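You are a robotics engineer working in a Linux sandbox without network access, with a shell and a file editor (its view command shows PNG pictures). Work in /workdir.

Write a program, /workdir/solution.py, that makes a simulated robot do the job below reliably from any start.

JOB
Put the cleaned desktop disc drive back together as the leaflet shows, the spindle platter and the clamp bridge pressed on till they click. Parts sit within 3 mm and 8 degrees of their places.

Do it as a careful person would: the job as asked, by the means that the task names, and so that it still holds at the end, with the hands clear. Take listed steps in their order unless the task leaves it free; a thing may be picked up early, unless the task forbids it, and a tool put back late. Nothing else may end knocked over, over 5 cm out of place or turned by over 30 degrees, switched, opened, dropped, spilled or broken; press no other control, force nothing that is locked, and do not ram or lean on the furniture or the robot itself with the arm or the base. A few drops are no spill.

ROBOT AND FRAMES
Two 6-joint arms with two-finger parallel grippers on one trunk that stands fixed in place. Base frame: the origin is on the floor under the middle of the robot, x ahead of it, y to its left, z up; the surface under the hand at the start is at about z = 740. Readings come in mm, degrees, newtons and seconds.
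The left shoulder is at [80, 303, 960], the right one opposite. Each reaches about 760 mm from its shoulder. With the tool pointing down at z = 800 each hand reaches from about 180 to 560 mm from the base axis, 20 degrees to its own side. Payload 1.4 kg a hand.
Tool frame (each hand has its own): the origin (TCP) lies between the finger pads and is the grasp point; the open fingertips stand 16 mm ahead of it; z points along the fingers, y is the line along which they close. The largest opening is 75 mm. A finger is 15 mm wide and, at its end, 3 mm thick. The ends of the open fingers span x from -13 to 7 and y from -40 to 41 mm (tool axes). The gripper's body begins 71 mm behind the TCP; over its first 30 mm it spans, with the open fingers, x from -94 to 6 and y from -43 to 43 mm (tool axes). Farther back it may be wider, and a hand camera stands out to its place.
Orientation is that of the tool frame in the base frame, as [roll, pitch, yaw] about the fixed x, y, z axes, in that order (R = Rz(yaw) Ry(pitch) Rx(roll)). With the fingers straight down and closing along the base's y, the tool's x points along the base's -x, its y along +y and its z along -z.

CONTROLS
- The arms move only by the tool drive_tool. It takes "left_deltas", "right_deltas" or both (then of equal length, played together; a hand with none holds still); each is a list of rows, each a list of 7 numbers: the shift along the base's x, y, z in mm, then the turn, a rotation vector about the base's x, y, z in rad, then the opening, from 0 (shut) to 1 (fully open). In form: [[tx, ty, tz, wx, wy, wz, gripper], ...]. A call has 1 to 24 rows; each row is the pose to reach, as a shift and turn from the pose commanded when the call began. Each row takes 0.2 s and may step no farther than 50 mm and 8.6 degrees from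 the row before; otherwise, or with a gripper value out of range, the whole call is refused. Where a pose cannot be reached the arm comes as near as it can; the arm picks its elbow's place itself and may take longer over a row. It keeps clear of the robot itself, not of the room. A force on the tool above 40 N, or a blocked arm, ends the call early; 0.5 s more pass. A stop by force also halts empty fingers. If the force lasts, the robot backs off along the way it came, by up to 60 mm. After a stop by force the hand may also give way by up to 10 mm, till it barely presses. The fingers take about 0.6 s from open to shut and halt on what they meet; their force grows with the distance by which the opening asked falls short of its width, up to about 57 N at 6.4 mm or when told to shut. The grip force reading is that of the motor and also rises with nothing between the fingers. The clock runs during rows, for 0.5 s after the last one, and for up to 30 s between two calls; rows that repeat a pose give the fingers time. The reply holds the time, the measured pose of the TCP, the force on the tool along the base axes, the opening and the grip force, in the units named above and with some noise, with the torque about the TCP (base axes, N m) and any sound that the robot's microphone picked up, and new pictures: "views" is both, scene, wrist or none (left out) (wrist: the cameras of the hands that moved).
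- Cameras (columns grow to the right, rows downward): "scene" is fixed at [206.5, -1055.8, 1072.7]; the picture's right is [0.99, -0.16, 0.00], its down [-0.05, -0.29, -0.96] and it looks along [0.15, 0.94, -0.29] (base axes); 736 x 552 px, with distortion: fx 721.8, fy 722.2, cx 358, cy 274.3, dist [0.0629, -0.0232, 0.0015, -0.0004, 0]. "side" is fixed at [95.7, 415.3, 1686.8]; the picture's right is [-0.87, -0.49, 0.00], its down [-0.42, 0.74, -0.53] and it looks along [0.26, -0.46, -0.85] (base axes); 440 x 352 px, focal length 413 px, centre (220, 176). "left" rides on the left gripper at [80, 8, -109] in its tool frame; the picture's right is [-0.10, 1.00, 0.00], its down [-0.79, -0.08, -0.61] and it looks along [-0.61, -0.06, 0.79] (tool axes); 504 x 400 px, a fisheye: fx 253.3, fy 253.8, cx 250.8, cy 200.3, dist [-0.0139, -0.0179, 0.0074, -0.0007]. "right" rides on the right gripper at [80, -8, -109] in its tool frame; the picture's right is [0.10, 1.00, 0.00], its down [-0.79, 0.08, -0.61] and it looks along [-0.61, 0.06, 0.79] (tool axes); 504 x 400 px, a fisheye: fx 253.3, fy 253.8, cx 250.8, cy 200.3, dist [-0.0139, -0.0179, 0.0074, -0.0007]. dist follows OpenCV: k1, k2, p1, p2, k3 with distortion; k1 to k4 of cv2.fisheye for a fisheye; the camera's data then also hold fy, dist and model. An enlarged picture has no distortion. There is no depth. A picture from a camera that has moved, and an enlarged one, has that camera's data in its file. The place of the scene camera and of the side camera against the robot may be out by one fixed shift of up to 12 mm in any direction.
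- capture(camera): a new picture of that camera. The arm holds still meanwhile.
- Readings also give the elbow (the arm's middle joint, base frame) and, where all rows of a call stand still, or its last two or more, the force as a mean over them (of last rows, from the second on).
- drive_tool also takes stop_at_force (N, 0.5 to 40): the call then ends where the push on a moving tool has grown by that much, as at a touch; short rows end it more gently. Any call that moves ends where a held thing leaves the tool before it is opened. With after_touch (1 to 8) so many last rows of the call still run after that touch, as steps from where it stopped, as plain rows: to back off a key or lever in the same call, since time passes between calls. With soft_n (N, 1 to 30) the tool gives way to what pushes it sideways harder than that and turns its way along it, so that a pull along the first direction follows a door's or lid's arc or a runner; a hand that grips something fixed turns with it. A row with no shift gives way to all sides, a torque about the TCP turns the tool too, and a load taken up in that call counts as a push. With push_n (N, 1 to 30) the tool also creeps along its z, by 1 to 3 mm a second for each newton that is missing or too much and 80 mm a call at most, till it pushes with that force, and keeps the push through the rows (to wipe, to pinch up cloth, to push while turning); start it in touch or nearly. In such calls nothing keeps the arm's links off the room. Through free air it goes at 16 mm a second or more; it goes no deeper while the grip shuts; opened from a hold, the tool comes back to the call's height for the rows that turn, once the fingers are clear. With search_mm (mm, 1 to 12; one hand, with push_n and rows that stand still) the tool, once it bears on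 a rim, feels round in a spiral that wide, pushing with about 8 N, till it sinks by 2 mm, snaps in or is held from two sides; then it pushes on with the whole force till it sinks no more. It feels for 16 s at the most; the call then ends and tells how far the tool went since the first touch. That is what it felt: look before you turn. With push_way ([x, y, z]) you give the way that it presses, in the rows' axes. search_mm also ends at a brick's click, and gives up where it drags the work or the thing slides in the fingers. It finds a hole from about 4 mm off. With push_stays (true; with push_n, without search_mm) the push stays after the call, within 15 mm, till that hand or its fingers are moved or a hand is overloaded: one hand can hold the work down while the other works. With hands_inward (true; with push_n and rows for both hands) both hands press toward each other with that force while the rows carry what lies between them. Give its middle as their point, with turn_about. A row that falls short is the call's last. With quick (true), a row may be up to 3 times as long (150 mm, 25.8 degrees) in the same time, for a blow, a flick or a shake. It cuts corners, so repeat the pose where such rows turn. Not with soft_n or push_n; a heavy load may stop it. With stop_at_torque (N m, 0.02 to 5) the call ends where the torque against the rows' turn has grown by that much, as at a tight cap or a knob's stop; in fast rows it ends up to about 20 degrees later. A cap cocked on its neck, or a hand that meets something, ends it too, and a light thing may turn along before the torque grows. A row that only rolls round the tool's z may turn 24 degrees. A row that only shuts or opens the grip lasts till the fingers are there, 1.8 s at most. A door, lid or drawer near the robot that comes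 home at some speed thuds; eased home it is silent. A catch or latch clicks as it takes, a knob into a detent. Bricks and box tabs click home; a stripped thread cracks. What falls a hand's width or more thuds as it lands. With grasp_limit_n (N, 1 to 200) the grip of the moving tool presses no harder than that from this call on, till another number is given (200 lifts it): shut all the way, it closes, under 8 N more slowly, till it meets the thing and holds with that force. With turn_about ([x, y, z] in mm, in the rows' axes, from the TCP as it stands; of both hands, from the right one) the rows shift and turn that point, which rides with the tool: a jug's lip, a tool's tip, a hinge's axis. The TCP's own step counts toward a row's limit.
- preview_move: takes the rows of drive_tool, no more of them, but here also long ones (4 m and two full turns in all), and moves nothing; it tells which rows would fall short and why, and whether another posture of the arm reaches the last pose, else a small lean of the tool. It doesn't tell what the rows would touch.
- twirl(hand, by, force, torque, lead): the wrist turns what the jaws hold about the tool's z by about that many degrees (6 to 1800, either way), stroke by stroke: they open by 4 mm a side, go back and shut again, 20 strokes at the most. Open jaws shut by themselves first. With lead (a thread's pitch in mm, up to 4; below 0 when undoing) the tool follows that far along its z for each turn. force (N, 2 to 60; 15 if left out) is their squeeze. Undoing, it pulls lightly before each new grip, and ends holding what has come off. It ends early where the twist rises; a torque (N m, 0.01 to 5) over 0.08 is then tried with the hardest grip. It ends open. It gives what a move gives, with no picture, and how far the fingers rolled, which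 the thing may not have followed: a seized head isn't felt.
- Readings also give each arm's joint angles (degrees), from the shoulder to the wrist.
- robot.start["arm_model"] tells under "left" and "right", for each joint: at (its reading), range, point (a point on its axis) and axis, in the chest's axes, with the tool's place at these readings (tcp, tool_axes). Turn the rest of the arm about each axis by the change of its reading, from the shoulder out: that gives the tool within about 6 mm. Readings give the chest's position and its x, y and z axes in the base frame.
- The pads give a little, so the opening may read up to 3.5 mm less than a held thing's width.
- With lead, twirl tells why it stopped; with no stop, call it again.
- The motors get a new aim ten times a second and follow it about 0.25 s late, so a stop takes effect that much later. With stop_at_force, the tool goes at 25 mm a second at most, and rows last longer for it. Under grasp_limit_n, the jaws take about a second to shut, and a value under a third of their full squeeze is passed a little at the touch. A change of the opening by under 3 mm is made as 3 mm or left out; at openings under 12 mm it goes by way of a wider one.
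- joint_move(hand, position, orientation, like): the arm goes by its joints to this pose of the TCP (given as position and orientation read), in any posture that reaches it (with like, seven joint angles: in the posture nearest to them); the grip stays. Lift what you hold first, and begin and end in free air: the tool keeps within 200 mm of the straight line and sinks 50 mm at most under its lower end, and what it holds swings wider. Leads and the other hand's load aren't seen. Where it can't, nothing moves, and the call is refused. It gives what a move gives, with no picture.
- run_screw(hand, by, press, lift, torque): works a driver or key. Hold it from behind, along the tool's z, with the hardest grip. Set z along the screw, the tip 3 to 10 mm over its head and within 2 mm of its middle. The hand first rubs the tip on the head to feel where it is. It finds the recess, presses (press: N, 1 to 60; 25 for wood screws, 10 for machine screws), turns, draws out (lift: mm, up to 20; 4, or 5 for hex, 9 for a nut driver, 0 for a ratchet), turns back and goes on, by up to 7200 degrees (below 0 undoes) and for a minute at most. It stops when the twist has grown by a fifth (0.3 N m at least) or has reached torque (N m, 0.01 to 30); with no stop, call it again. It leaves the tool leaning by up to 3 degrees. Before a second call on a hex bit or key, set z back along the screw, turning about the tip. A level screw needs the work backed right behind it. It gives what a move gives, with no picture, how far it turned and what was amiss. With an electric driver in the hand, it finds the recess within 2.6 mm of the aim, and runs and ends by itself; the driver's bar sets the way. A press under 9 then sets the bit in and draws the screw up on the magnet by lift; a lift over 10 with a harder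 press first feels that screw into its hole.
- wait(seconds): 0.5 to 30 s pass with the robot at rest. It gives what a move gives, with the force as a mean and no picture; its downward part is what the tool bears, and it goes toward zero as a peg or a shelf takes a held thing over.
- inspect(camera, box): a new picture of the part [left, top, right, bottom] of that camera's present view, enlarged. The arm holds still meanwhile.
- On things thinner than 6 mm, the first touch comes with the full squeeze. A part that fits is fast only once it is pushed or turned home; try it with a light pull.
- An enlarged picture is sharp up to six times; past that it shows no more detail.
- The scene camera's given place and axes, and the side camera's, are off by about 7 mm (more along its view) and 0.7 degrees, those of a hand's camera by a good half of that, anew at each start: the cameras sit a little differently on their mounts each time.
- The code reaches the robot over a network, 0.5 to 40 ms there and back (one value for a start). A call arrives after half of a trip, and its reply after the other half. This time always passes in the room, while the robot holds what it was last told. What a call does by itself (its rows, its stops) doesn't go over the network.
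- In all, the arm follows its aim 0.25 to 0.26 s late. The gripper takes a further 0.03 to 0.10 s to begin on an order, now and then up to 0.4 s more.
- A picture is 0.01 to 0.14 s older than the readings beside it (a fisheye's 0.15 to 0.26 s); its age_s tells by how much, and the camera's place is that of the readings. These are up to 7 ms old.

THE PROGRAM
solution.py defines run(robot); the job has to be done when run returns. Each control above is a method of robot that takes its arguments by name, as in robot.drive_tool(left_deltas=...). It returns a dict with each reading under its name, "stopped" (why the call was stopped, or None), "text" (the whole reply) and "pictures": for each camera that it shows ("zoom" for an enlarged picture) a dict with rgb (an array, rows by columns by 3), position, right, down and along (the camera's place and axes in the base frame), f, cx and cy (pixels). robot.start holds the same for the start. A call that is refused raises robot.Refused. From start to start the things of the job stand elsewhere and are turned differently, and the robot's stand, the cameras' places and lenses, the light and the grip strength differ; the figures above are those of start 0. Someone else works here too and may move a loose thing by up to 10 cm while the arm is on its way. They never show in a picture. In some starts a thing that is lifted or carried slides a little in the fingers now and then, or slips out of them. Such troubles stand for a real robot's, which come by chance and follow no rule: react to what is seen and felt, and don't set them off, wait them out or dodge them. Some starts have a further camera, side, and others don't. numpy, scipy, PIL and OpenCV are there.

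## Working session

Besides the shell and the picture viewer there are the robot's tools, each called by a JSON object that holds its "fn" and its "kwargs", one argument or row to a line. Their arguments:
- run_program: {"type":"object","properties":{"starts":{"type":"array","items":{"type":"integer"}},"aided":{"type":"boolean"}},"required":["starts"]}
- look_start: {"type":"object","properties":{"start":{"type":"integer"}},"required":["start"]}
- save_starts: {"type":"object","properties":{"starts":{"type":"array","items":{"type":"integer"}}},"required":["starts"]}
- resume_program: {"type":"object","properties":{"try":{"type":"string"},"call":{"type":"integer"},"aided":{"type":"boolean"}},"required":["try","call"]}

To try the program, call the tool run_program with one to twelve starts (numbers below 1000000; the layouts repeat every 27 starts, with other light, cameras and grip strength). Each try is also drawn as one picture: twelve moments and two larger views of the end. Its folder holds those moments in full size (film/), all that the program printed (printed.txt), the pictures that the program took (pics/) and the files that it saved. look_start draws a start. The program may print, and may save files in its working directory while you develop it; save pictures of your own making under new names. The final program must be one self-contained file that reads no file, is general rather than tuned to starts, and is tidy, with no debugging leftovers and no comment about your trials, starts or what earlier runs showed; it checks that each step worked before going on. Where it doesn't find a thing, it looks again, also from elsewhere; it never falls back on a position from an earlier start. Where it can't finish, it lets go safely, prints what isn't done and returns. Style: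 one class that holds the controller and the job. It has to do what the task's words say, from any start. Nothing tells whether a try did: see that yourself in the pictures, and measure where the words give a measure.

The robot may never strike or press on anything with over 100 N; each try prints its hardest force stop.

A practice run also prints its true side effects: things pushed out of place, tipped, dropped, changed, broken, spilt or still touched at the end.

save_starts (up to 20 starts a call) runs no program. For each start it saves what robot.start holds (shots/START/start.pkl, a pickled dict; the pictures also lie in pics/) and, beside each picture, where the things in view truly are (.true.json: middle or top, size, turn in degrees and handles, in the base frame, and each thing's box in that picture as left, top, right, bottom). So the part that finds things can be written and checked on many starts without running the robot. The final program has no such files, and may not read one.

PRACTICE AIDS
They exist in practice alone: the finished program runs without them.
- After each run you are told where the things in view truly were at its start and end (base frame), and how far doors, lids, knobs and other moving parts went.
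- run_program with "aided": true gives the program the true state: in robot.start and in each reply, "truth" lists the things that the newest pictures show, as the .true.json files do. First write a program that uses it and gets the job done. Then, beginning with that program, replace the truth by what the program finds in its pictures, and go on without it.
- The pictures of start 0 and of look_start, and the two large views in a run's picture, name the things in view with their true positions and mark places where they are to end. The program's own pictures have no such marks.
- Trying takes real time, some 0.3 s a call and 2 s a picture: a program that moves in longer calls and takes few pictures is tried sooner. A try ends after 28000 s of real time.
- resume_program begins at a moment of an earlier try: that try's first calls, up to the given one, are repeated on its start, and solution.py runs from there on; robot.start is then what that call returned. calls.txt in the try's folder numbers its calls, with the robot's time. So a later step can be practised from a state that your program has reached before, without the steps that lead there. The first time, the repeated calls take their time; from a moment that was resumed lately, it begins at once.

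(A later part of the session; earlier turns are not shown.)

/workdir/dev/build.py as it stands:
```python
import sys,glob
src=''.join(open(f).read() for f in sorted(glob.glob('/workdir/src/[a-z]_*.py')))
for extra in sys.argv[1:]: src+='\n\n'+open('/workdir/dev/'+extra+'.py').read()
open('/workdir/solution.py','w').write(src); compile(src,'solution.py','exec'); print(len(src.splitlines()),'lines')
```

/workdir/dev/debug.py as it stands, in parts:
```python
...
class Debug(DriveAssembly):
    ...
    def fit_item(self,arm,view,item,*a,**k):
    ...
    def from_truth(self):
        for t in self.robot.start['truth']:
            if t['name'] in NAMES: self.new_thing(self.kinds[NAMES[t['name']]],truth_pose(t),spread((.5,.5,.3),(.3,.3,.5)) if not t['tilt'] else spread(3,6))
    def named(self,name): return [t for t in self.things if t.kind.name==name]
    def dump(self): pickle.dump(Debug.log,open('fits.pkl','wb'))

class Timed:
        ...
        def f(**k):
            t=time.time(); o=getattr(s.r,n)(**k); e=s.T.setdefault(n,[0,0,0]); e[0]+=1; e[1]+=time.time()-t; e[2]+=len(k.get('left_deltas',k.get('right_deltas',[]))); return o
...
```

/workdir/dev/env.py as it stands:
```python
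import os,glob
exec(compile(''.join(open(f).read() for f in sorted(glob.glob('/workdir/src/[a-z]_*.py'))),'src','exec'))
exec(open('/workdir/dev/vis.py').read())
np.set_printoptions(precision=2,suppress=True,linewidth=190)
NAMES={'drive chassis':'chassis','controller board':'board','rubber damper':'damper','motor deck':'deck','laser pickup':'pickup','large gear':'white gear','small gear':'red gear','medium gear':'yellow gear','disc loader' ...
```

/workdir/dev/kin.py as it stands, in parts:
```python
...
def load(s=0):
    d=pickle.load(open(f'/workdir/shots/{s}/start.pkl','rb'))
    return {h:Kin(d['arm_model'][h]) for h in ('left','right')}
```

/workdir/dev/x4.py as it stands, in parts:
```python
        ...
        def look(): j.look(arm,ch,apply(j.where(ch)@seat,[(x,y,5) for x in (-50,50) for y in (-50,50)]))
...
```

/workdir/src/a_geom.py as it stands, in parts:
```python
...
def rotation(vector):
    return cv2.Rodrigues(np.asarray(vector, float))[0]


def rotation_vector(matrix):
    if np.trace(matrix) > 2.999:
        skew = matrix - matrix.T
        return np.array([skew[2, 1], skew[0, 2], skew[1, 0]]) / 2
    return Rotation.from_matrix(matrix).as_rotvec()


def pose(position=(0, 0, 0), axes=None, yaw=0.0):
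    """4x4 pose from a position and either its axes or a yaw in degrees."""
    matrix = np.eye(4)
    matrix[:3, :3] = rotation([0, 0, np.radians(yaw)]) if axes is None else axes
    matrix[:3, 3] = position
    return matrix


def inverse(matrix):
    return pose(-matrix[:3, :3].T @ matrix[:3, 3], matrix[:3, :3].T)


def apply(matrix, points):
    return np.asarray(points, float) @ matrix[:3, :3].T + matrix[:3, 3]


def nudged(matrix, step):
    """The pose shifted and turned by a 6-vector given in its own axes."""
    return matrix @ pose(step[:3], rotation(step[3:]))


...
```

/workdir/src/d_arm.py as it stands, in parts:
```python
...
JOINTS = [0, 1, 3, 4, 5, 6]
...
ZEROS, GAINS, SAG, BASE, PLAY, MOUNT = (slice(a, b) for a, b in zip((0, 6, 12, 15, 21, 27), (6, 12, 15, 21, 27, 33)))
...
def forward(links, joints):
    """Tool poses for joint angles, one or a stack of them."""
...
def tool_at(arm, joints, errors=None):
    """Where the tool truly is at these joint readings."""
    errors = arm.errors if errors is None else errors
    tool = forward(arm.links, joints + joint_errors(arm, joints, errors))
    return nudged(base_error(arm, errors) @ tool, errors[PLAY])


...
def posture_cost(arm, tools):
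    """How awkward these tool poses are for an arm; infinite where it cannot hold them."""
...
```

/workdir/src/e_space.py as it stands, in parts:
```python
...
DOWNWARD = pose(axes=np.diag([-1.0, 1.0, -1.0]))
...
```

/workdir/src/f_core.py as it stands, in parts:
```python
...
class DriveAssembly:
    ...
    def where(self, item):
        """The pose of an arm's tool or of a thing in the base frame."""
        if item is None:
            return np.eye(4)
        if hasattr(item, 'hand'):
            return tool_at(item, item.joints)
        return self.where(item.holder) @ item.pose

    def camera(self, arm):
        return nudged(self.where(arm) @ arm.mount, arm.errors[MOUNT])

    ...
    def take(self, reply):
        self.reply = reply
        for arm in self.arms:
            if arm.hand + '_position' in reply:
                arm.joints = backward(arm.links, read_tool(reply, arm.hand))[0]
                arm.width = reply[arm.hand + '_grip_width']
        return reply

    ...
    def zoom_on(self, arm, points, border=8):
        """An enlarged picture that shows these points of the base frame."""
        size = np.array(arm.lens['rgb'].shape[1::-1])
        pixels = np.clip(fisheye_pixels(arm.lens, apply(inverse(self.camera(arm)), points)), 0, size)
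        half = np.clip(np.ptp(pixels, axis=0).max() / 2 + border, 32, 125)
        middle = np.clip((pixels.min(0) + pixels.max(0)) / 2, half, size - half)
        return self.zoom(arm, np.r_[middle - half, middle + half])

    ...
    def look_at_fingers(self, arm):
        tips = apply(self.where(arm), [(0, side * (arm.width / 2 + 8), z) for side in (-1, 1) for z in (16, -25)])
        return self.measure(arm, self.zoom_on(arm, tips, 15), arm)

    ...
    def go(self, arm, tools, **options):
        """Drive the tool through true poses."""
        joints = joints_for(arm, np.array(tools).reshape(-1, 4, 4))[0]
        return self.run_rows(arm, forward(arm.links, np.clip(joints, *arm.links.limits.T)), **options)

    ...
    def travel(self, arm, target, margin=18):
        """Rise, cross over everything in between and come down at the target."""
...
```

View /workdir/view/a.png

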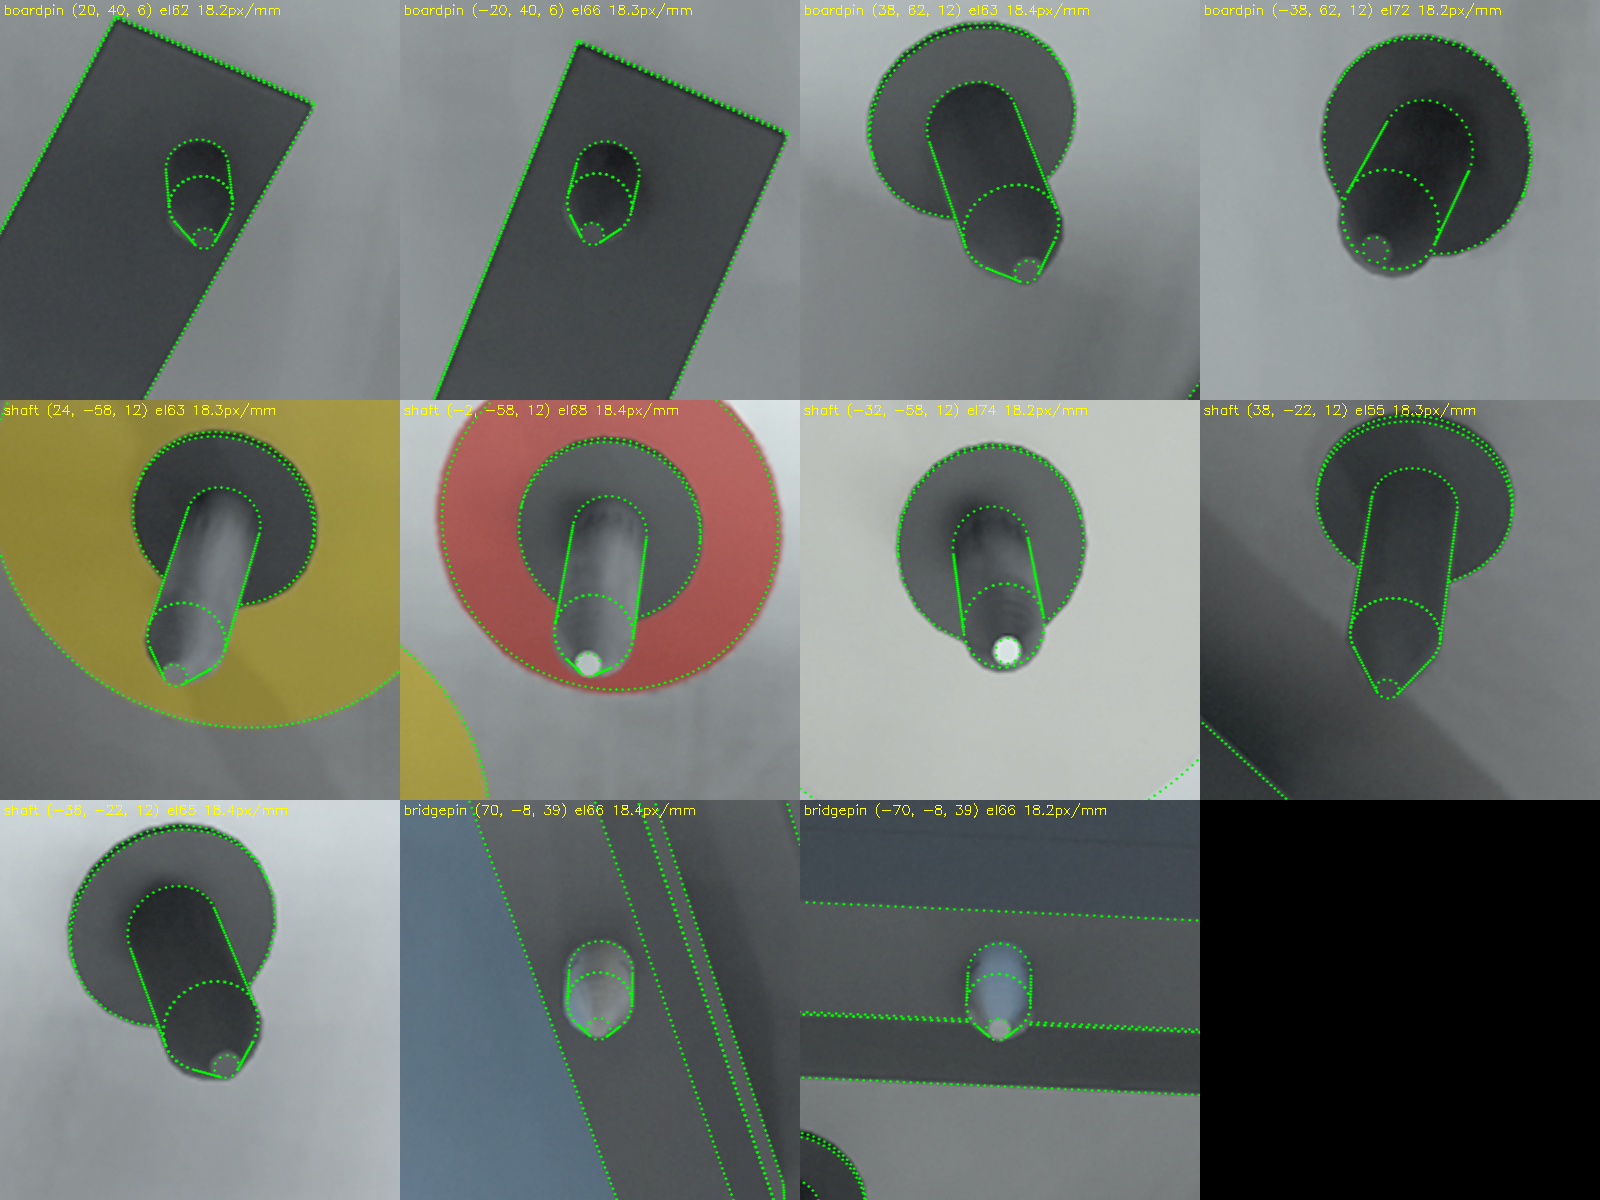

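```bash
cd /workdir; export OMP_NUM_THREADS=1 OPENBLAS_NUM_THREADS=1; timeout 100 python3 dev/close.py "sheet(['board','damper','yellow gear','red gear','white gear','platter','pickup','clamp'],['015_start21'],maxn=16,size=400)"
```

```text
16
```

View /workdir/view/a.png

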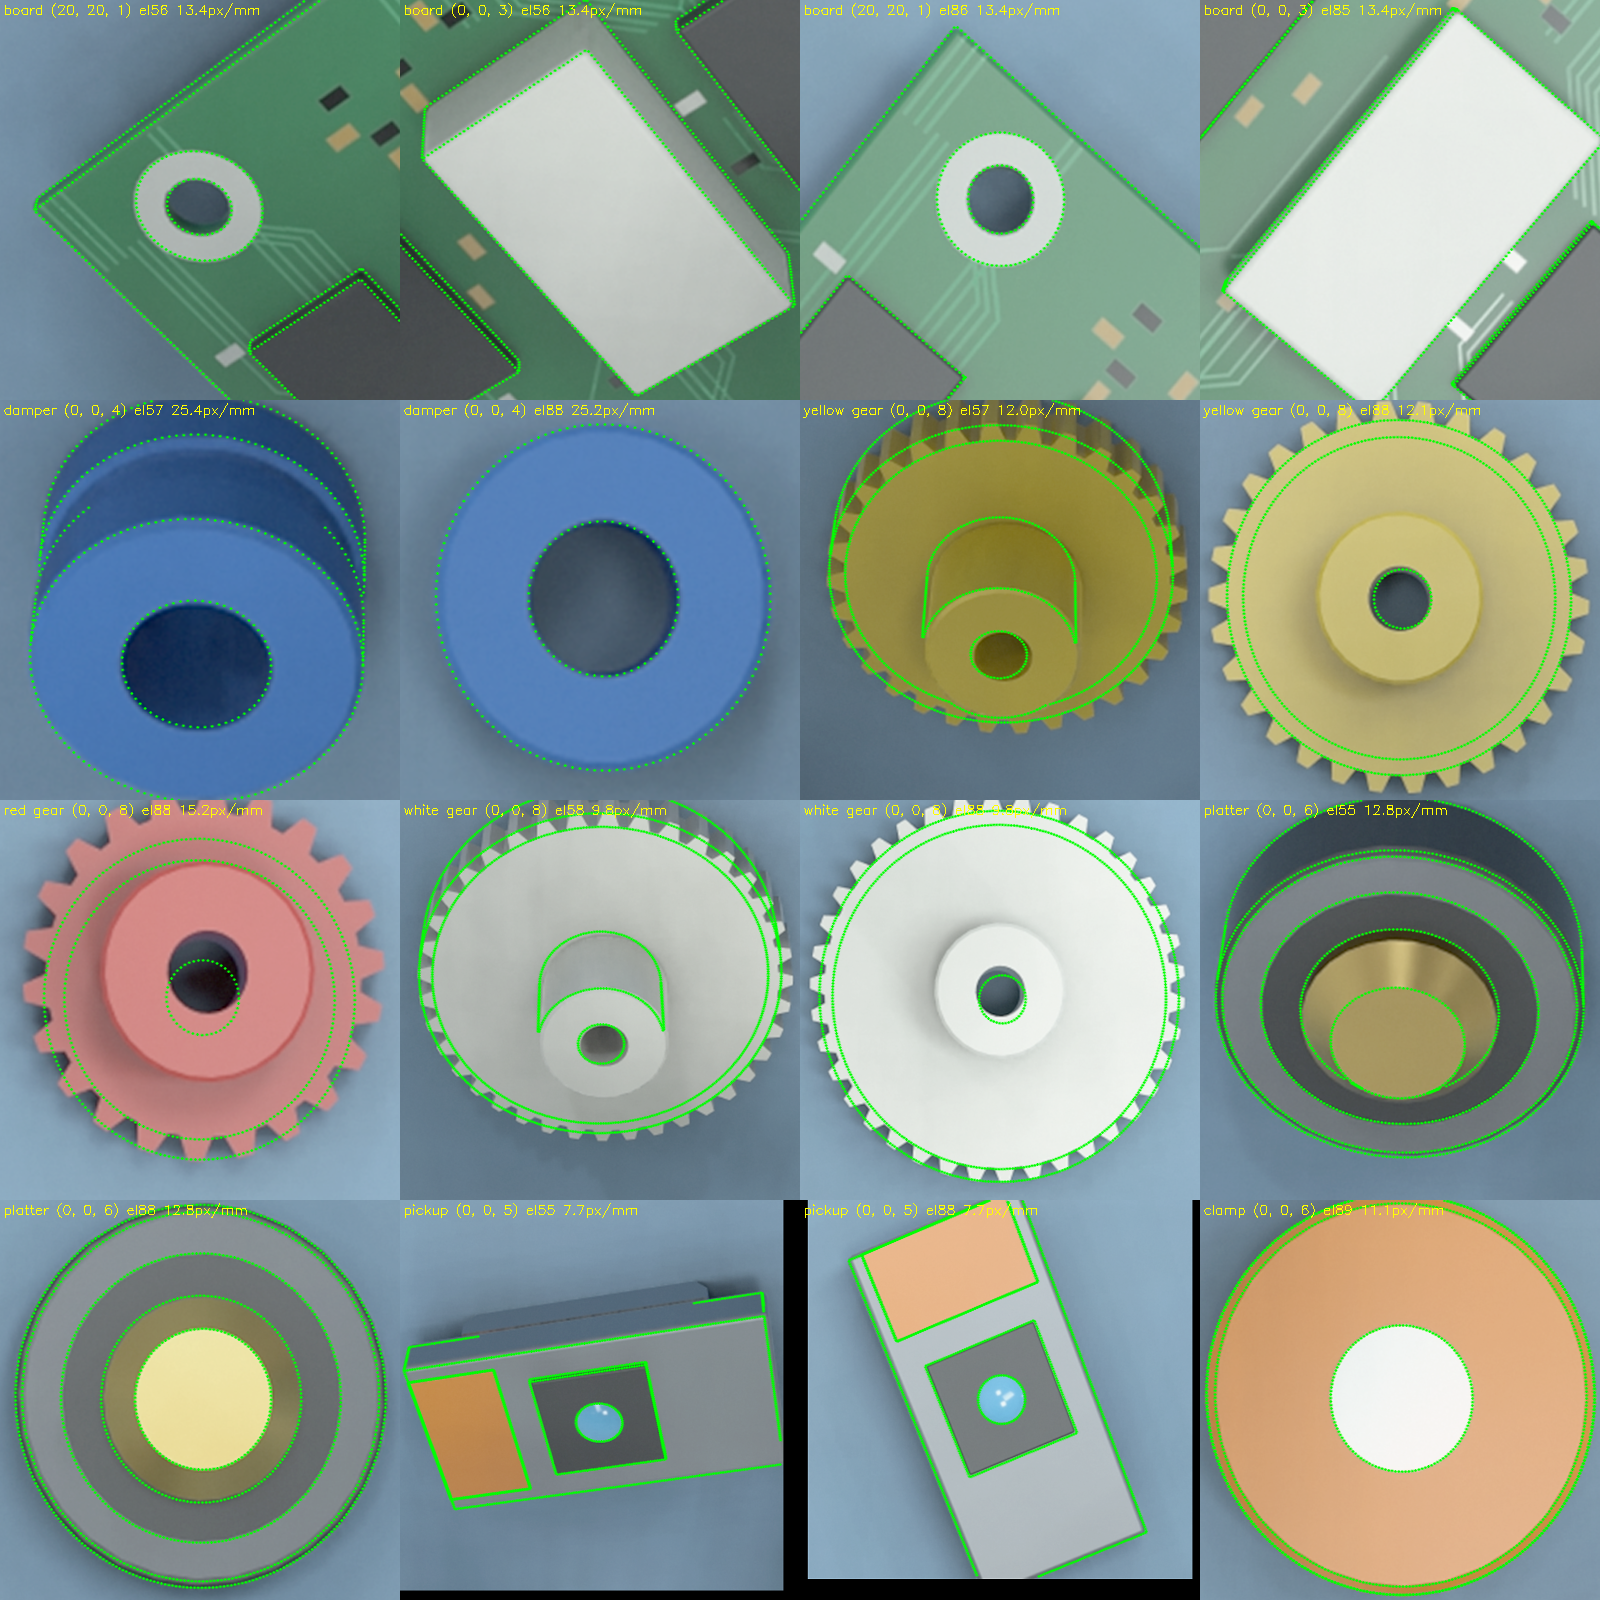

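```bash
cd /workdir; cat > dev/x6.py <<'E'
def run(robot):
    j=Debug(robot); j.from_truth(); ch=j.named('chassis')[0]; Debug.verbose=False; out=[]; rng=np.random.default_rng(0)
    best=None
    for arm in j.arms:
        for tilt in (0,15,30):
            for yaw in range(0,360,15):
                T=j.where(ch)@pose((0,0,85))@pose(yaw=yaw)@pose(axes=rotation([0,-np.radians(tilt),0]))@DOWNWARD; c=posture_cost(arm,T)+tilt/30
                if best is None or c<best[0]: best=(c,arm,T)
    c,arm,T=best; print(arm.hand,c); j.look_at_fingers(arm); j.travel(arm,T); j.look(arm,ch); j.go(arm,[T]); j.look(arm,ch)
    cmd=arm.joints.copy(); c0=cmd.copy(); P=forward(arm.links,cmd)
    def drive(new,rows,hold):
        nonlocal cmd
        O=forward(arm.links,cmd); path=[forward(arm.links,cmd+(new-cmd)*(i+1)/rows) for i in range(rows)]; path+=path[-1:]*hold
        R=[[*(s[:3,3]-O[:3,3]).tolist(),*rotation_vector(s[:3,:3]@O[:3,:3].T).tolist(),1] for s in path]
        j.take(robot.drive_tool(**{arm.hand+'_deltas':R})); cmd=new
        out.append(dict(cmd=cmd.copy(),q=arm.joints.copy(),rows=rows,hold=hold,t=j.reply['t'],F=j.reply[arm.hand+'_wrist_force'],raw=j.reply[arm.hand+'_joint angles']))
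    around=lambda:apply(j.where(ch),[(x,y,5) for x in (-55,55) for y in (-55,55)])
    try:
        for i in range(330):
            if i<120: new=c0+np.radians(rng.uniform(-1,1,6)*[.8,.8,.8,.9,.9,.9]); drive(new,1,int(rng.integers(0,3)))
            else:
                if i%14==8 or i==120: way=np.where(cmd>c0,-1,1)
                drive(cmd+np.radians(way*rng.uniform(0,.25,6)),1,int(rng.integers(0,2)))
            if i<50 or 120<=i<180:
                v=j.zoom_on(arm,around()); f=j.fit_item(arm,v,ch); out[-1].update(q2=arm.joints.copy(),place=f.place,match=f.match,camera=j.camera(arm))
    finally: pickle.dump(dict(out=out,arm=arm,ch=j.where(ch)),open('id.pkl','wb'))
E
export OMP_NUM_THREADS=1 OPENBLAS_NUM_THREADS=1; python3 dev/build.py debug x6
```

```text
1187 lines
```

{"fn": "run_program", "kwargs": {
  "starts": [21,3,5],
  "aided": true
}}

```text
start 21: the program ran to its end; ended at 311 s after 446 calls; force stops 0; side effects: none; picture: runs/016_start21/film.png
truly, at the start (base frame, mm): drive chassis middle [454.0, -10.0, 762.0], turned 94.0 degrees; controller board middle [550.0, -380.0, 753.0], turned -126.0 degrees; rubber damper middle [464.0, -364.0, 744.0], turned 13.0 degrees; rubber damper middle [313.0, -369.0, 744.0], turned 78.0 degrees; rubber damper middle [573.0, -79.0, 744.0], turned -46.0 degrees; rubber damper middle [618.0, -262.0, 744.0], turned -11.0 degrees; motor deck middle [416.0, -259.0, 754.0], turned -36.0 degrees; laser pickup middle [467.0, -439.0, 745.0], turned -93.0 degrees; large gear middle [549.0, -157.0, 747.0], turned 77.0 degrees; small gear middle [560.0, -480.0, 747.0], turned 136.0 degrees; medium gear middle [314.0, -46.0, 747.0], turned 176.0 degrees; disc loader middle [546.0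, 171.0, 756.0], turned -83.0 degrees; clamp disc middle [619.0, -100.0, 746.0], turned -21.0 degrees; spindle platter middle [409.0, -450.0, 745.0], turned 133.0 degrees; clamp bridge middle [471.0, 293.0, 753.0], turned -7.0 degrees; antistatic pad middle [471.0, 293.0, 744.0], turned -97.0 degrees
truly, at the end (base frame, mm): drive chassis middle [454.0, -10.0, 762.0], turned 94.0 degrees; controller board middle [550.0, -380.0, 753.0], turned -126.0 degrees; rubber damper middle [464.0, -364.0, 744.0], turned 13.0 degrees; rubber damper middle [313.0, -369.0, 744.0], turned 78.0 degrees; rubber damper middle [573.0, -79.0, 744.0], turned -46.0 degrees; rubber damper middle [618.0, -262.0, 744.0], turned -11.0 degrees; motor deck middle [416.0, -259.0, 754.0], turned -36.0 degrees; laser pickup middle [467.0, -439.0, 745.0], turned -93.0 degrees; large gear middle [549.0, -157.0, 747.0], turned 77.0 degrees; small gear middle [560.0, -480.0, 747.0], turned 136.0 degrees; medium gear middle [314.0, -46.0, 747.0], turned 176.0 degrees; disc loader middle [546.0, 171.0, 756.0], turned -83.0 degrees; clamp disc middle [619.0, -100.0, 746.0], turned -21.0 degrees; spindle platter middle [409.0, -450.0, 745.0], turned 133.0 degrees; clamp bridge middle [471.0, 293.0, 753.0], turned -7.0 degrees; antistatic pad middle [550.0, 172.0, 747.0], turned -83.0 degrees
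right 0.3308519912876206

start 3: the program ran to its end; ended at 315 s after 446 calls; force stops 0; side effects: none; picture: runs/016_start3/film.png
truly, at the start (base frame, mm): drive chassis middle [464.0, 74.0, 762.0], turned -95.0 degrees; controller board middle [551.0, -214.0, 753.0], turned -77.0 degrees; rubber damper middle [579.0, 74.0, 744.0], turned -55.0 degrees; rubber damper middle [456.0, -291.0, 744.0], turned 45.0 degrees; rubber damper middle [302.0, 74.0, 744.0], turned -43.0 degrees; rubber damper middle [543.0, -397.0, 744.0], turned -41.0 degrees; motor deck middle [385.0, -384.0, 748.0], turned 142.0 degrees; laser pickup middle [388.0, -225.0, 745.0], turned 97.0 degrees; large gear middle [531.0, -62.0, 747.0], turned 45.0 degrees; small gear middle [320.0, -120.0, 747.0], turned 47.0 degrees; medium gear middle [470.0, -231.0, 747.0], turned 41.0 degrees; disc loader middle [484.0, 280.0, 756.0], turned -86.0 degrees; clamp disc middle [312.0, 306.0, 746.0], turned -67.0 degrees; spindle platter middle [648.0, -289.0, 745.0], turned 32.0 degrees; clamp bridge middle [501.0, 413.0, 753.0], turned -7.0 degrees; antistatic pad middle [551.0, -214.0, 744.0], turned -77.0 degrees
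truly, at the end (base frame, mm): drive chassis middle [464.0, 74.0, 762.0], turned -95.0 degrees; controller board middle [551.0, -214.0, 753.0], turned -77.0 degrees; rubber damper middle [579.0, 74.0, 744.0], turned -55.0 degrees; rubber damper middle [456.0, -291.0, 744.0], turned 45.0 degrees; rubber damper middle [302.0, 74.0, 744.0], turned -43.0 degrees; rubber damper middle [543.0, -397.0, 744.0], turned -41.0 degrees; motor deck middle [385.0, -384.0, 748.0], turned 142.0 degrees; laser pickup middle [388.0, -225.0, 745.0], turned 97.0 degrees; large gear middle [531.0, -62.0, 747.0], turned 45.0 degrees; small gear middle [320.0, -120.0, 747.0], turned 47.0 degrees; medium gear middle [470.0, -231.0, 747.0], turned 41.0 degrees; disc loader middle [484.0, 280.0, 756.0], turned -86.0 degrees; clamp disc middle [312.0, 306.0, 746.0], turned -67.0 degrees; spindle platter middle [648.0, -289.0, 745.0], turned 32.0 degrees; clamp bridge middle [501.0, 413.0, 753.0], turned -7.0 degrees; antistatic pad middle [543.0, -135.0, 745.0], turned -90.0 degrees
left 0.10935104802170946

start 5: the program ran to its end; ended at 318 s after 445 calls; force stops 0; side effects: none; picture: runs/016_start5/film.png
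truly, at the start (base frame, mm): drive chassis middle [486.0, 135.0, 762.0], turned 94.0 degrees; controller board middle [498.0, -215.0, 753.0], turned -90.0 degrees; rubber damper middle [428.0, -235.0, 744.0], turned 154.0 degrees; rubber damper middle [391.0, 14.0, 744.0], turned -122.0 degrees; rubber damper middle [243.0, 182.0, 744.0], turned -2.0 degrees; rubber damper middle [299.0, 97.0, 744.0], turned 73.0 degrees; motor deck middle [503.0, -107.0, 758.0], turned -24.0 degrees; laser pickup middle [496.0, -349.0, 745.0], turned 13.0 degrees; large gear middle [391.0, -335.0, 747.0], turned -100.0 degrees; small gear middle [246.0, -79.0, 747.0], turned -91.0 degrees; medium gear middle [333.0, -211.0, 747.0], turned 144.0 degrees; disc loader middle [421.0, 304.0, 756.0], turned -96.0 degrees; clamp disc middle [337.0, -10.0, 746.0], turned 15.0 degrees; spindle platter middle [277.0, -26.0, 745.0], turned 143.0 degrees; clamp bridge middle [403.0, 475.0, 753.0], turned -24.0 degrees; antistatic pad middle [527.0, -85.0, 745.0], turned -101.0 degrees
truly, at the end (base frame, mm): drive chassis middle [486.0, 135.0, 762.0], turned 94.0 degrees; controller board middle [498.0, -215.0, 753.0], turned -90.0 degrees; rubber damper middle [428.0, -235.0, 744.0], turned 154.0 degrees; rubber damper middle [391.0, 14.0, 744.0], turned -122.0 degrees; rubber damper middle [243.0, 182.0, 744.0], turned -2.0 degrees; rubber damper middle [299.0, 97.0, 744.0], turned 73.0 degrees; motor deck middle [503.0, -107.0, 758.0], turned -24.0 degrees; laser pickup middle [496.0, -349.0, 745.0], turned 13.0 degrees; large gear middle [391.0, -335.0, 747.0], turned -100.0 degrees; small gear middle [246.0, -79.0, 747.0], turned -91.0 degrees; medium gear middle [333.0, -211.0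, 747.0], turned 144.0 degrees; disc loader middle [421.0, 304.0, 756.0], turned -96.0 degrees; clamp disc middle [337.0, -10.0, 746.0], turned 15.0 degrees; spindle platter middle [277.0, -26.0, 745.0], turned 143.0 degrees; clamp bridge middle [403.0, 475.0, 753.0], turned -24.0 degrees; antistatic pad middle [425.0, 304.0, 747.0], turned -96.0 degrees
left 0.06630283626619085
```

```bash
cd /workdir; export OMP_NUM_THREADS=1 OPENBLAS_NUM_THREADS=1; python3 -c "import matplotlib; print(matplotlib.__version__)"; cat > dev/plot.py <<'E'
import cv2,numpy as np
def panel(series,title='',w=400,h=300,line=False,xl=None,yl=None):
    im=np.full((h,w,3),255,np.uint8); X=np.concatenate([np.ravel(s[0]) for s in series]); Y=np.concatenate([np.ravel(s[1]) for s in series])
    x0,x1=xl or (X.min(),X.max()); y0,y1=yl or (Y.min(),Y.max()); cols=[(255,0,0),(0,0,255),(0,150,0),(0,150,200),(150,0,150),(0,0,0)]
    tr=lambda x,y:(int(30+(x-x0)/(x1-x0+1e-9)*(w-40)),int(h-20-(y-y0)/(y1-y0+1e-9)*(h-40)))
    cv2.line(im,tr(x0,0),tr(x1,0),(200,200,200)); cv2.line(im,tr(0,y0),tr(0,y1),(200,200,200))
    for (x,y),c in zip(series,cols):
        P=[tr(a,b) for a,b in zip(x,y)]
        for p in P: cv2.circle(im,p,2,c,-1)
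        if line:
            for p,q in zip(P,P[1:]): cv2.line(im,p,q,c)
    cv2.putText(im,'%s x %.2f..%.2f y %.2f..%.2f'%(title,x0,x1,y0,y1),(2,12),0,.42,(0,0,0)); return im
def grid(ims,cols,out='/workdir/view/a.png'):
    ims=list(ims)
    while len(ims)%cols: ims.append(ims[0]*0)
    cv2.imwrite(out,np.vstack([np.hstack(ims[i:i+cols]) for i in range(0,len(ims),cols)]))
E
cat > dev/id1.py <<'E'
exec(open('/workdir/dev/env.py').read())
from plot import *
ims=[]
for r in ('016_start21','016_start3','016_start5'):
    D=pickle.load(open(f'runs/{r}/id.pkl','rb')); o=D['out']; C=np.degrees([e['cmd'] for e in o]); Q=np.degrees([e['q'] for e in o]); H=np.array([e['hold'] for e in o])[1:]
    print(r,Q[0])
    for k in range(6):
        e=C[1:,k]-Q[:-1,k]; d=Q[1:,k]-Q[:-1,k]
        ims.append(panel([(e[H==h],(e-d)[H==h]) for h in range(3)],'J%d'%(k+1),w=320,h=300,xl=(-1.6,1.6),yl=(-.8,.8)))
grid(ims,6)
E
timeout 100 python3 dev/id1.py
```

```text
016_start21 [-41.62  56.25  55.93  65.22  91.72  80.99]
016_start3 [ 33.2   55.69  57.23  65.51  89.86 -39.89]
016_start5 [17.95 57.05 54.04 67.52 89.75 34.85]Traceback (most recent call last):
  File "<string>", line 1, in <module>
    import matplotlib; print(matplotlib.__version__)
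    ^^^^^^^^^^^^^^^^^
ModuleNotFoundError: No module named 'matplotlib'
```

View /workdir/view/a.png

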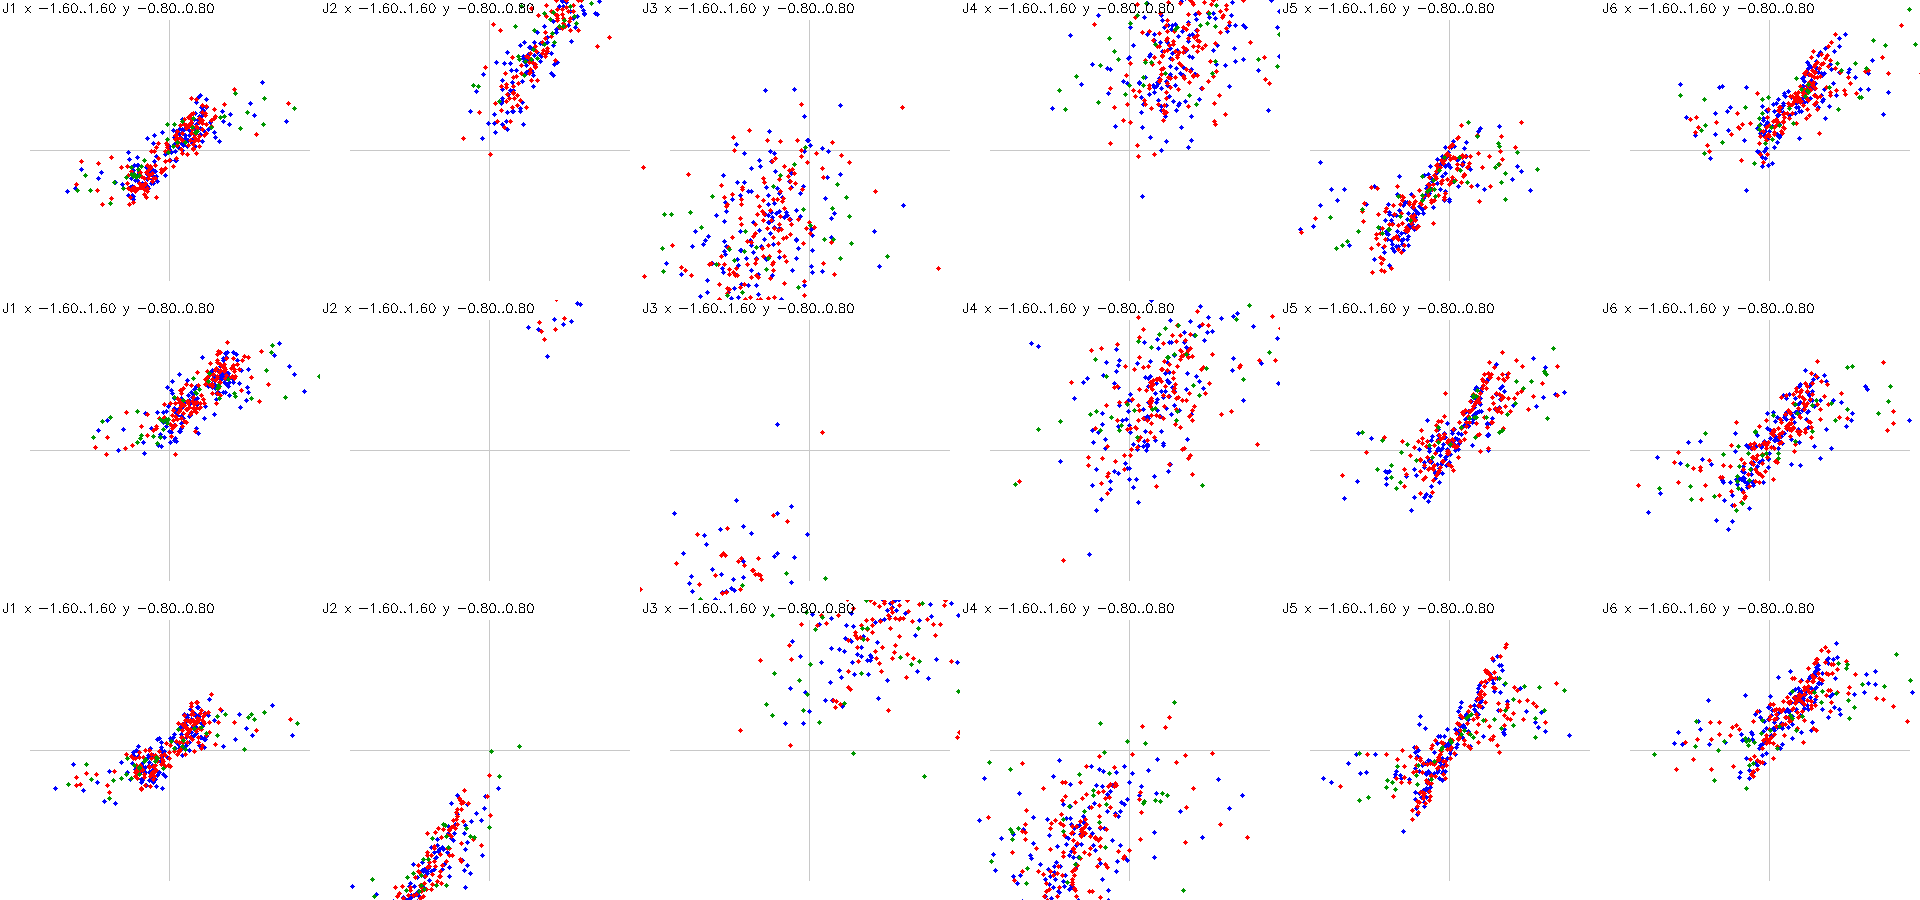

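```bash
cd /workdir; export OMP_NUM_THREADS=1 OPENBLAS_NUM_THREADS=1; cat > dev/id2.py <<'E'
exec(open('/workdir/dev/env.py').read())
from plot import *
ims=[]
for r in ('016_start21','016_start3','016_start5'):
    D=pickle.load(open(f'runs/{r}/id.pkl','rb')); o=D['out']; arm=D['arm']; C=np.degrees([e['cmd'] for e in o]); Q=np.degrees([e['q'] for e in o])
    R=np.array([e['raw'] for e in o])[:,JOINTS]; sg=np.sign([np.corrcoef(R[:,k],Q[:,k])[0,1] for k in range(6)]); R=R*sg
    I=[i for i,e in enumerate(o) if 'q2' in e]; Q2=np.degrees([o[i]['q2'] for i in I])
    print(r,'raw-q',(R-Q).std(0),'q2-q',(Q2-Q[I]).std(0), 'pos', (forward(arm.links,np.radians(Q2))-forward(arm.links,np.radians(Q[I])))[:,:3,3].std(0))
    R=R-(R-Q).mean(0)
    s=slice(200,270); n=np.arange(70)
    for k in range(6): ims.append(panel([(n,C[s,k]-C[s,k].mean()),(n,Q[s,k]-Q[s,k].mean()),(n,R[s,k]-Q[s,k].mean())],'J%d'%(k+1),w=640,h=220,line=True))
grid(ims[:12],3)
print(o[200]['raw'])
E
timeout 100 python3 dev/id2.py
```

```text
016_start21 raw-q [0.03 0.06 0.11 0.08 0.04 0.04] q2-q [0.02 0.07 0.12 0.08 0.03 0.04] pos [0.16 0.16 0.15]
016_start3 raw-q [0.03 0.05 0.09 0.07 0.04 0.04] q2-q [0.02 0.07 0.12 0.08 0.03 0.03] pos [0.17 0.19 0.15]
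016_start5 raw-q [0.03 0.06 0.1  0.07 0.04 0.05] q2-q [0.03 0.07 0.13 0.08 0.03 0.03] pos [0.19 0.2  0.2 ]
[17.9, 57.3, 0.0, 54.3, 68.1, 89.5, 34.9]
```

View /workdir/view/a.png

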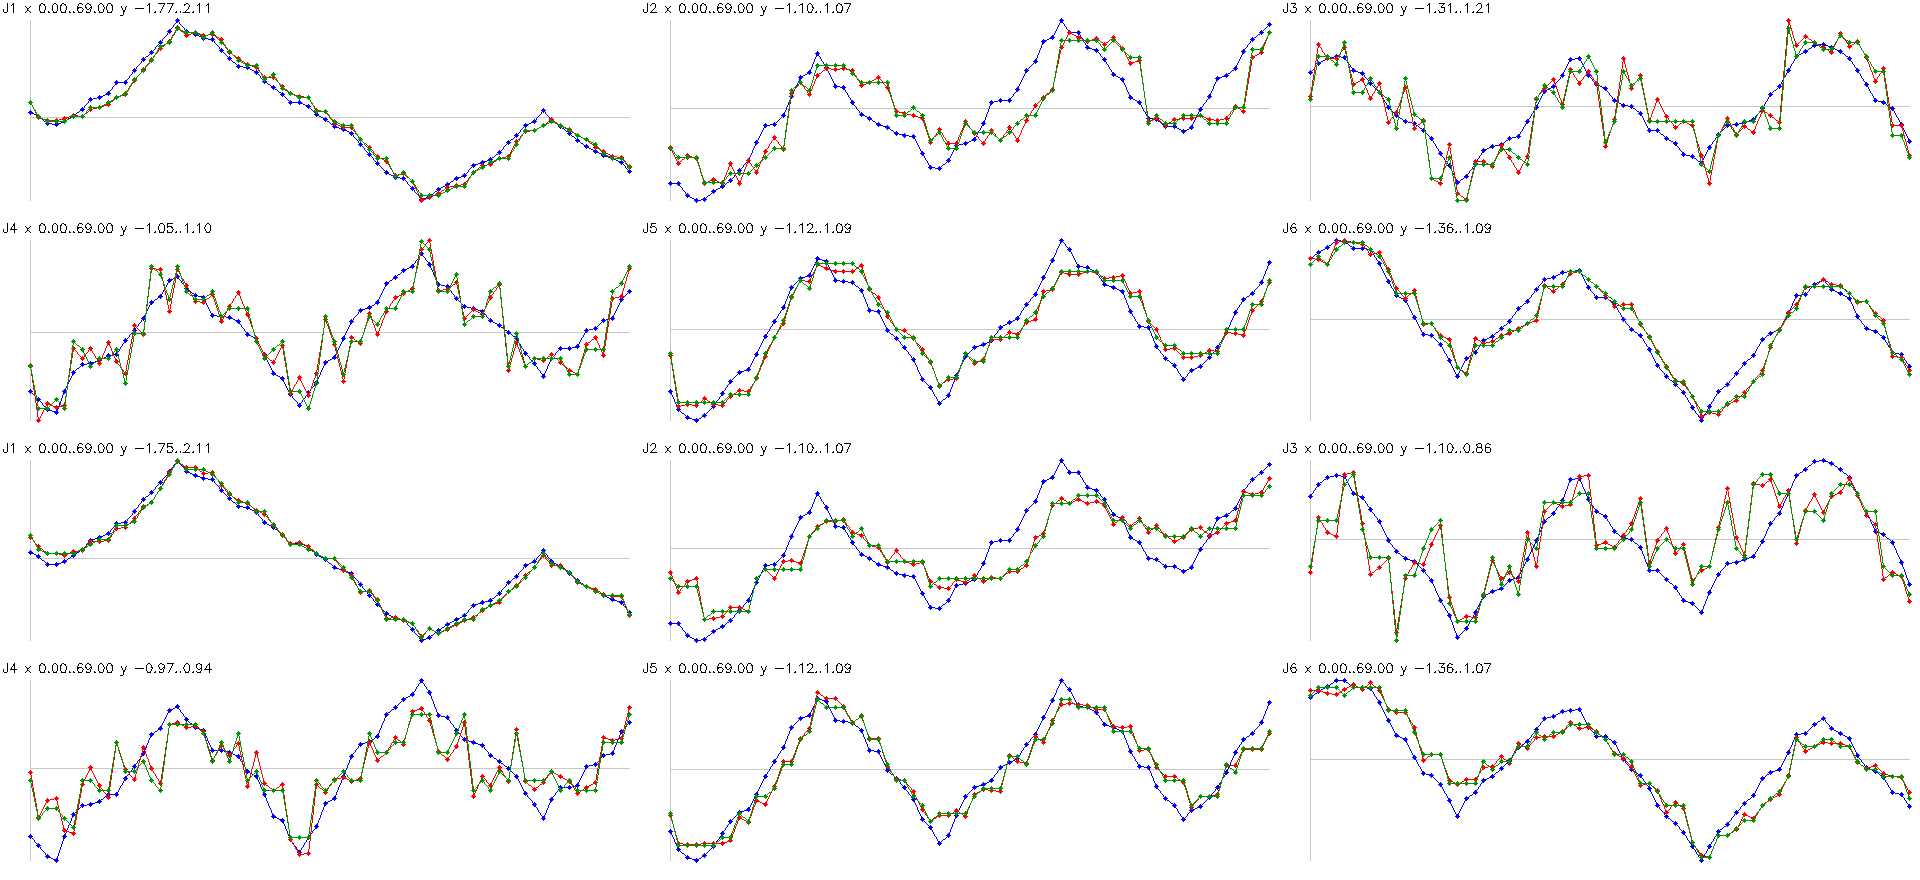

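```bash
cd /workdir; export OMP_NUM_THREADS=1 OPENBLAS_NUM_THREADS=1; cat > dev/id3.py <<'E'
exec(open('/workdir/dev/env.py').read())
from plot import *
from scipy.optimize import minimize,least_squares
ims=[]
for r in ('016_start21','016_start3','016_start5'):
    D=pickle.load(open(f'runs/{r}/id.pkl','rb')); o=D['out']; arm=D['arm']; C=np.array([e['cmd'] for e in o]); Q=np.array([e['q'] for e in o]); H=np.array([e['hold'] for e in o])
    T0=forward(arm.links,Q.mean(0)); a=-Q[0,0]; Rz=rotation([0,0,-a])
    J=np.array([np.r_[Rz@(forward(arm.links,Q.mean(0)+1e-5*w)[:3,3]-T0[:3,3]),Rz@rotation_vector(forward(arm.links,Q.mean(0)+1e-5*w)[:3,:3]@T0[:3,:3].T)*57.3] for w in np.eye(6)]).T/1e-5
    def pred(p,soft=True):
        off,b,k=p[:6],p[6:12],p[12:18]; e=C[1:]-np.radians(off)-Q[:-1]; b=np.radians(np.abs(b))+1e-6
        return Q[:-1]+e-b*np.tanh(e*k/b)
    W=np.array([1,1,1,4,4,4])
    s=least_squares(lambda p:((Q[1:]-pred(p))@J.T*W).ravel(),np.r_[np.degrees((C-Q).mean(0)),[.2]*6,[1]*6]); p=s.x
    res=(Q[1:]-pred(p))@J.T
    print(r,'b',p[6:12],'k',p[12:18]); print('  res big',res[:119].std(0),'small',res[120:].std(0),'hold',[res[H[1:]==h,:3].std(0) for h in range(3)],'ac',[round(np.corrcoef(res[1:,k],res[:-1,k])[0,1],2) for k in range(3)])
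    print('  naive small',((Q[1:]-Q[:-1]-C[1:]+C[:-1])@J.T)[120:].std(0)); print(np.round(J[:3]/57.3,1))
    # vision: backlash
    I=[i for i,e in enumerate(o) if 'q2' in e]; Q2=Q.copy(); Q2[I]=[(o[i]['q2']+Q[i])/2 for i in I]
    V=np.array([(Rz@((D['ch']@inverse(o[i]['place'])@inverse(nudged(arm.mount,arm.errors[MOUNT])))[:3,3]-tool_at(arm,o[i]['q2'])[:3,3])) for i in I]); V-=V.mean(0)
    print('  vision resid',V.std(0))
    dq=np.degrees(Q2[1:,0]-Q2[:-1,0]); ims.append(panel([(dq[np.array(I[1:])-1],V[1:,1])],'tang vs dJ1'))
    dq=np.degrees(Q2[1:,4]-Q2[:-1,4]); ims.append(panel([(dq[np.array(I[1:])-1],V[1:,1])],'tang vs dJ5'))
    n=np.arange(len(I)); ims.append(panel([(n[50:],V[50:,1]),(n[50:],np.degrees(Q2[I,0]-Q2[:,0].mean())[50:]),(n[50:],V[50:,0]),(n[50:],V[50:,2])],'t',line=True,w=400))
grid(ims,3)
E
timeout 100 python3 dev/id3.py
```

```text
016_start21 b [0.21 0.49 0.14 0.13 0.2  0.18] k [0.64 0.88 0.27 0.15 0.88 0.79]
  res big [0.68 0.66 1.01 0.12 0.17 0.12] small [0.56 0.54 0.87 0.1  0.14 0.11] hold [array([0.61, 0.57, 0.93]), array([0.59, 0.61, 0.9 ]), array([0.64, 0.51, 0.95])] ac [np.float64(0.12), np.float64(0.05), np.float64(-0.01)]
  naive small [0.72 0.65 1.23 0.13 0.19 0.14]
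[[-0.7 -2.4 -4.9 -4.2  0.   0.8]
 [-8.5 -0.  -0.  -0.   2.9 -0.1]
 [ 0.  -8.1 -4.3  0.1 -0.7  0. ]]
  vision resid [0.65 1.41 0.66]
016_start3 b [0.21 0.5  0.3  0.13 0.23 0.23] k [0.5  0.8  0.42 0.31 0.72 0.89]
  res big [1.01 0.71 1.13 0.11 0.19 0.13] small [0.73 0.58 0.97 0.11 0.17 0.11] hold [array([0.8 , 0.68, 1.06]), array([0.84, 0.56, 1.05]), array([0.96, 0.75, 1.07])] ac [np.float64(0.22), np.float64(0.23), np.float64(0.2)]
  naive small [0.77 0.63 1.11 0.14 0.21 0.15]
[[ 0.5 -2.3 -4.9 -4.2 -0.  -0.5]
 [-7.9 -0.  -0.  -0.   2.9 -0.6]
 [ 0.  -7.6 -3.8  0.6  0.5 -0. ]]
  vision resid [0.62 1.24 0.48]
016_start5 b [0.18 0.47 0.2  0.14 0.25 0.2 ] k [0.59 0.8  0.39 0.2  0.97 0.72]
  res big [0.82 0.58 1.04 0.11 0.18 0.12] small [0.53 0.51 0.87 0.12 0.14 0.1 ] hold [array([0.64, 0.57, 1.01]), array([0.6 , 0.53, 0.87]), array([0.86, 0.47, 1.2 ])] ac [np.float64(0.11), np.float64(0.04), np.float64(0.23)]
  naive small [0.7  0.62 1.01 0.16 0.2  0.14]
[[-0.4 -2.4 -4.8 -4.2 -0.   0.4]
 [-7.9 -0.  -0.  -0.   2.9 -0.6]
 [ 0.  -7.6 -3.7  0.7 -0.4  0. ]]
  vision resid [0.3  1.14 0.41]
```

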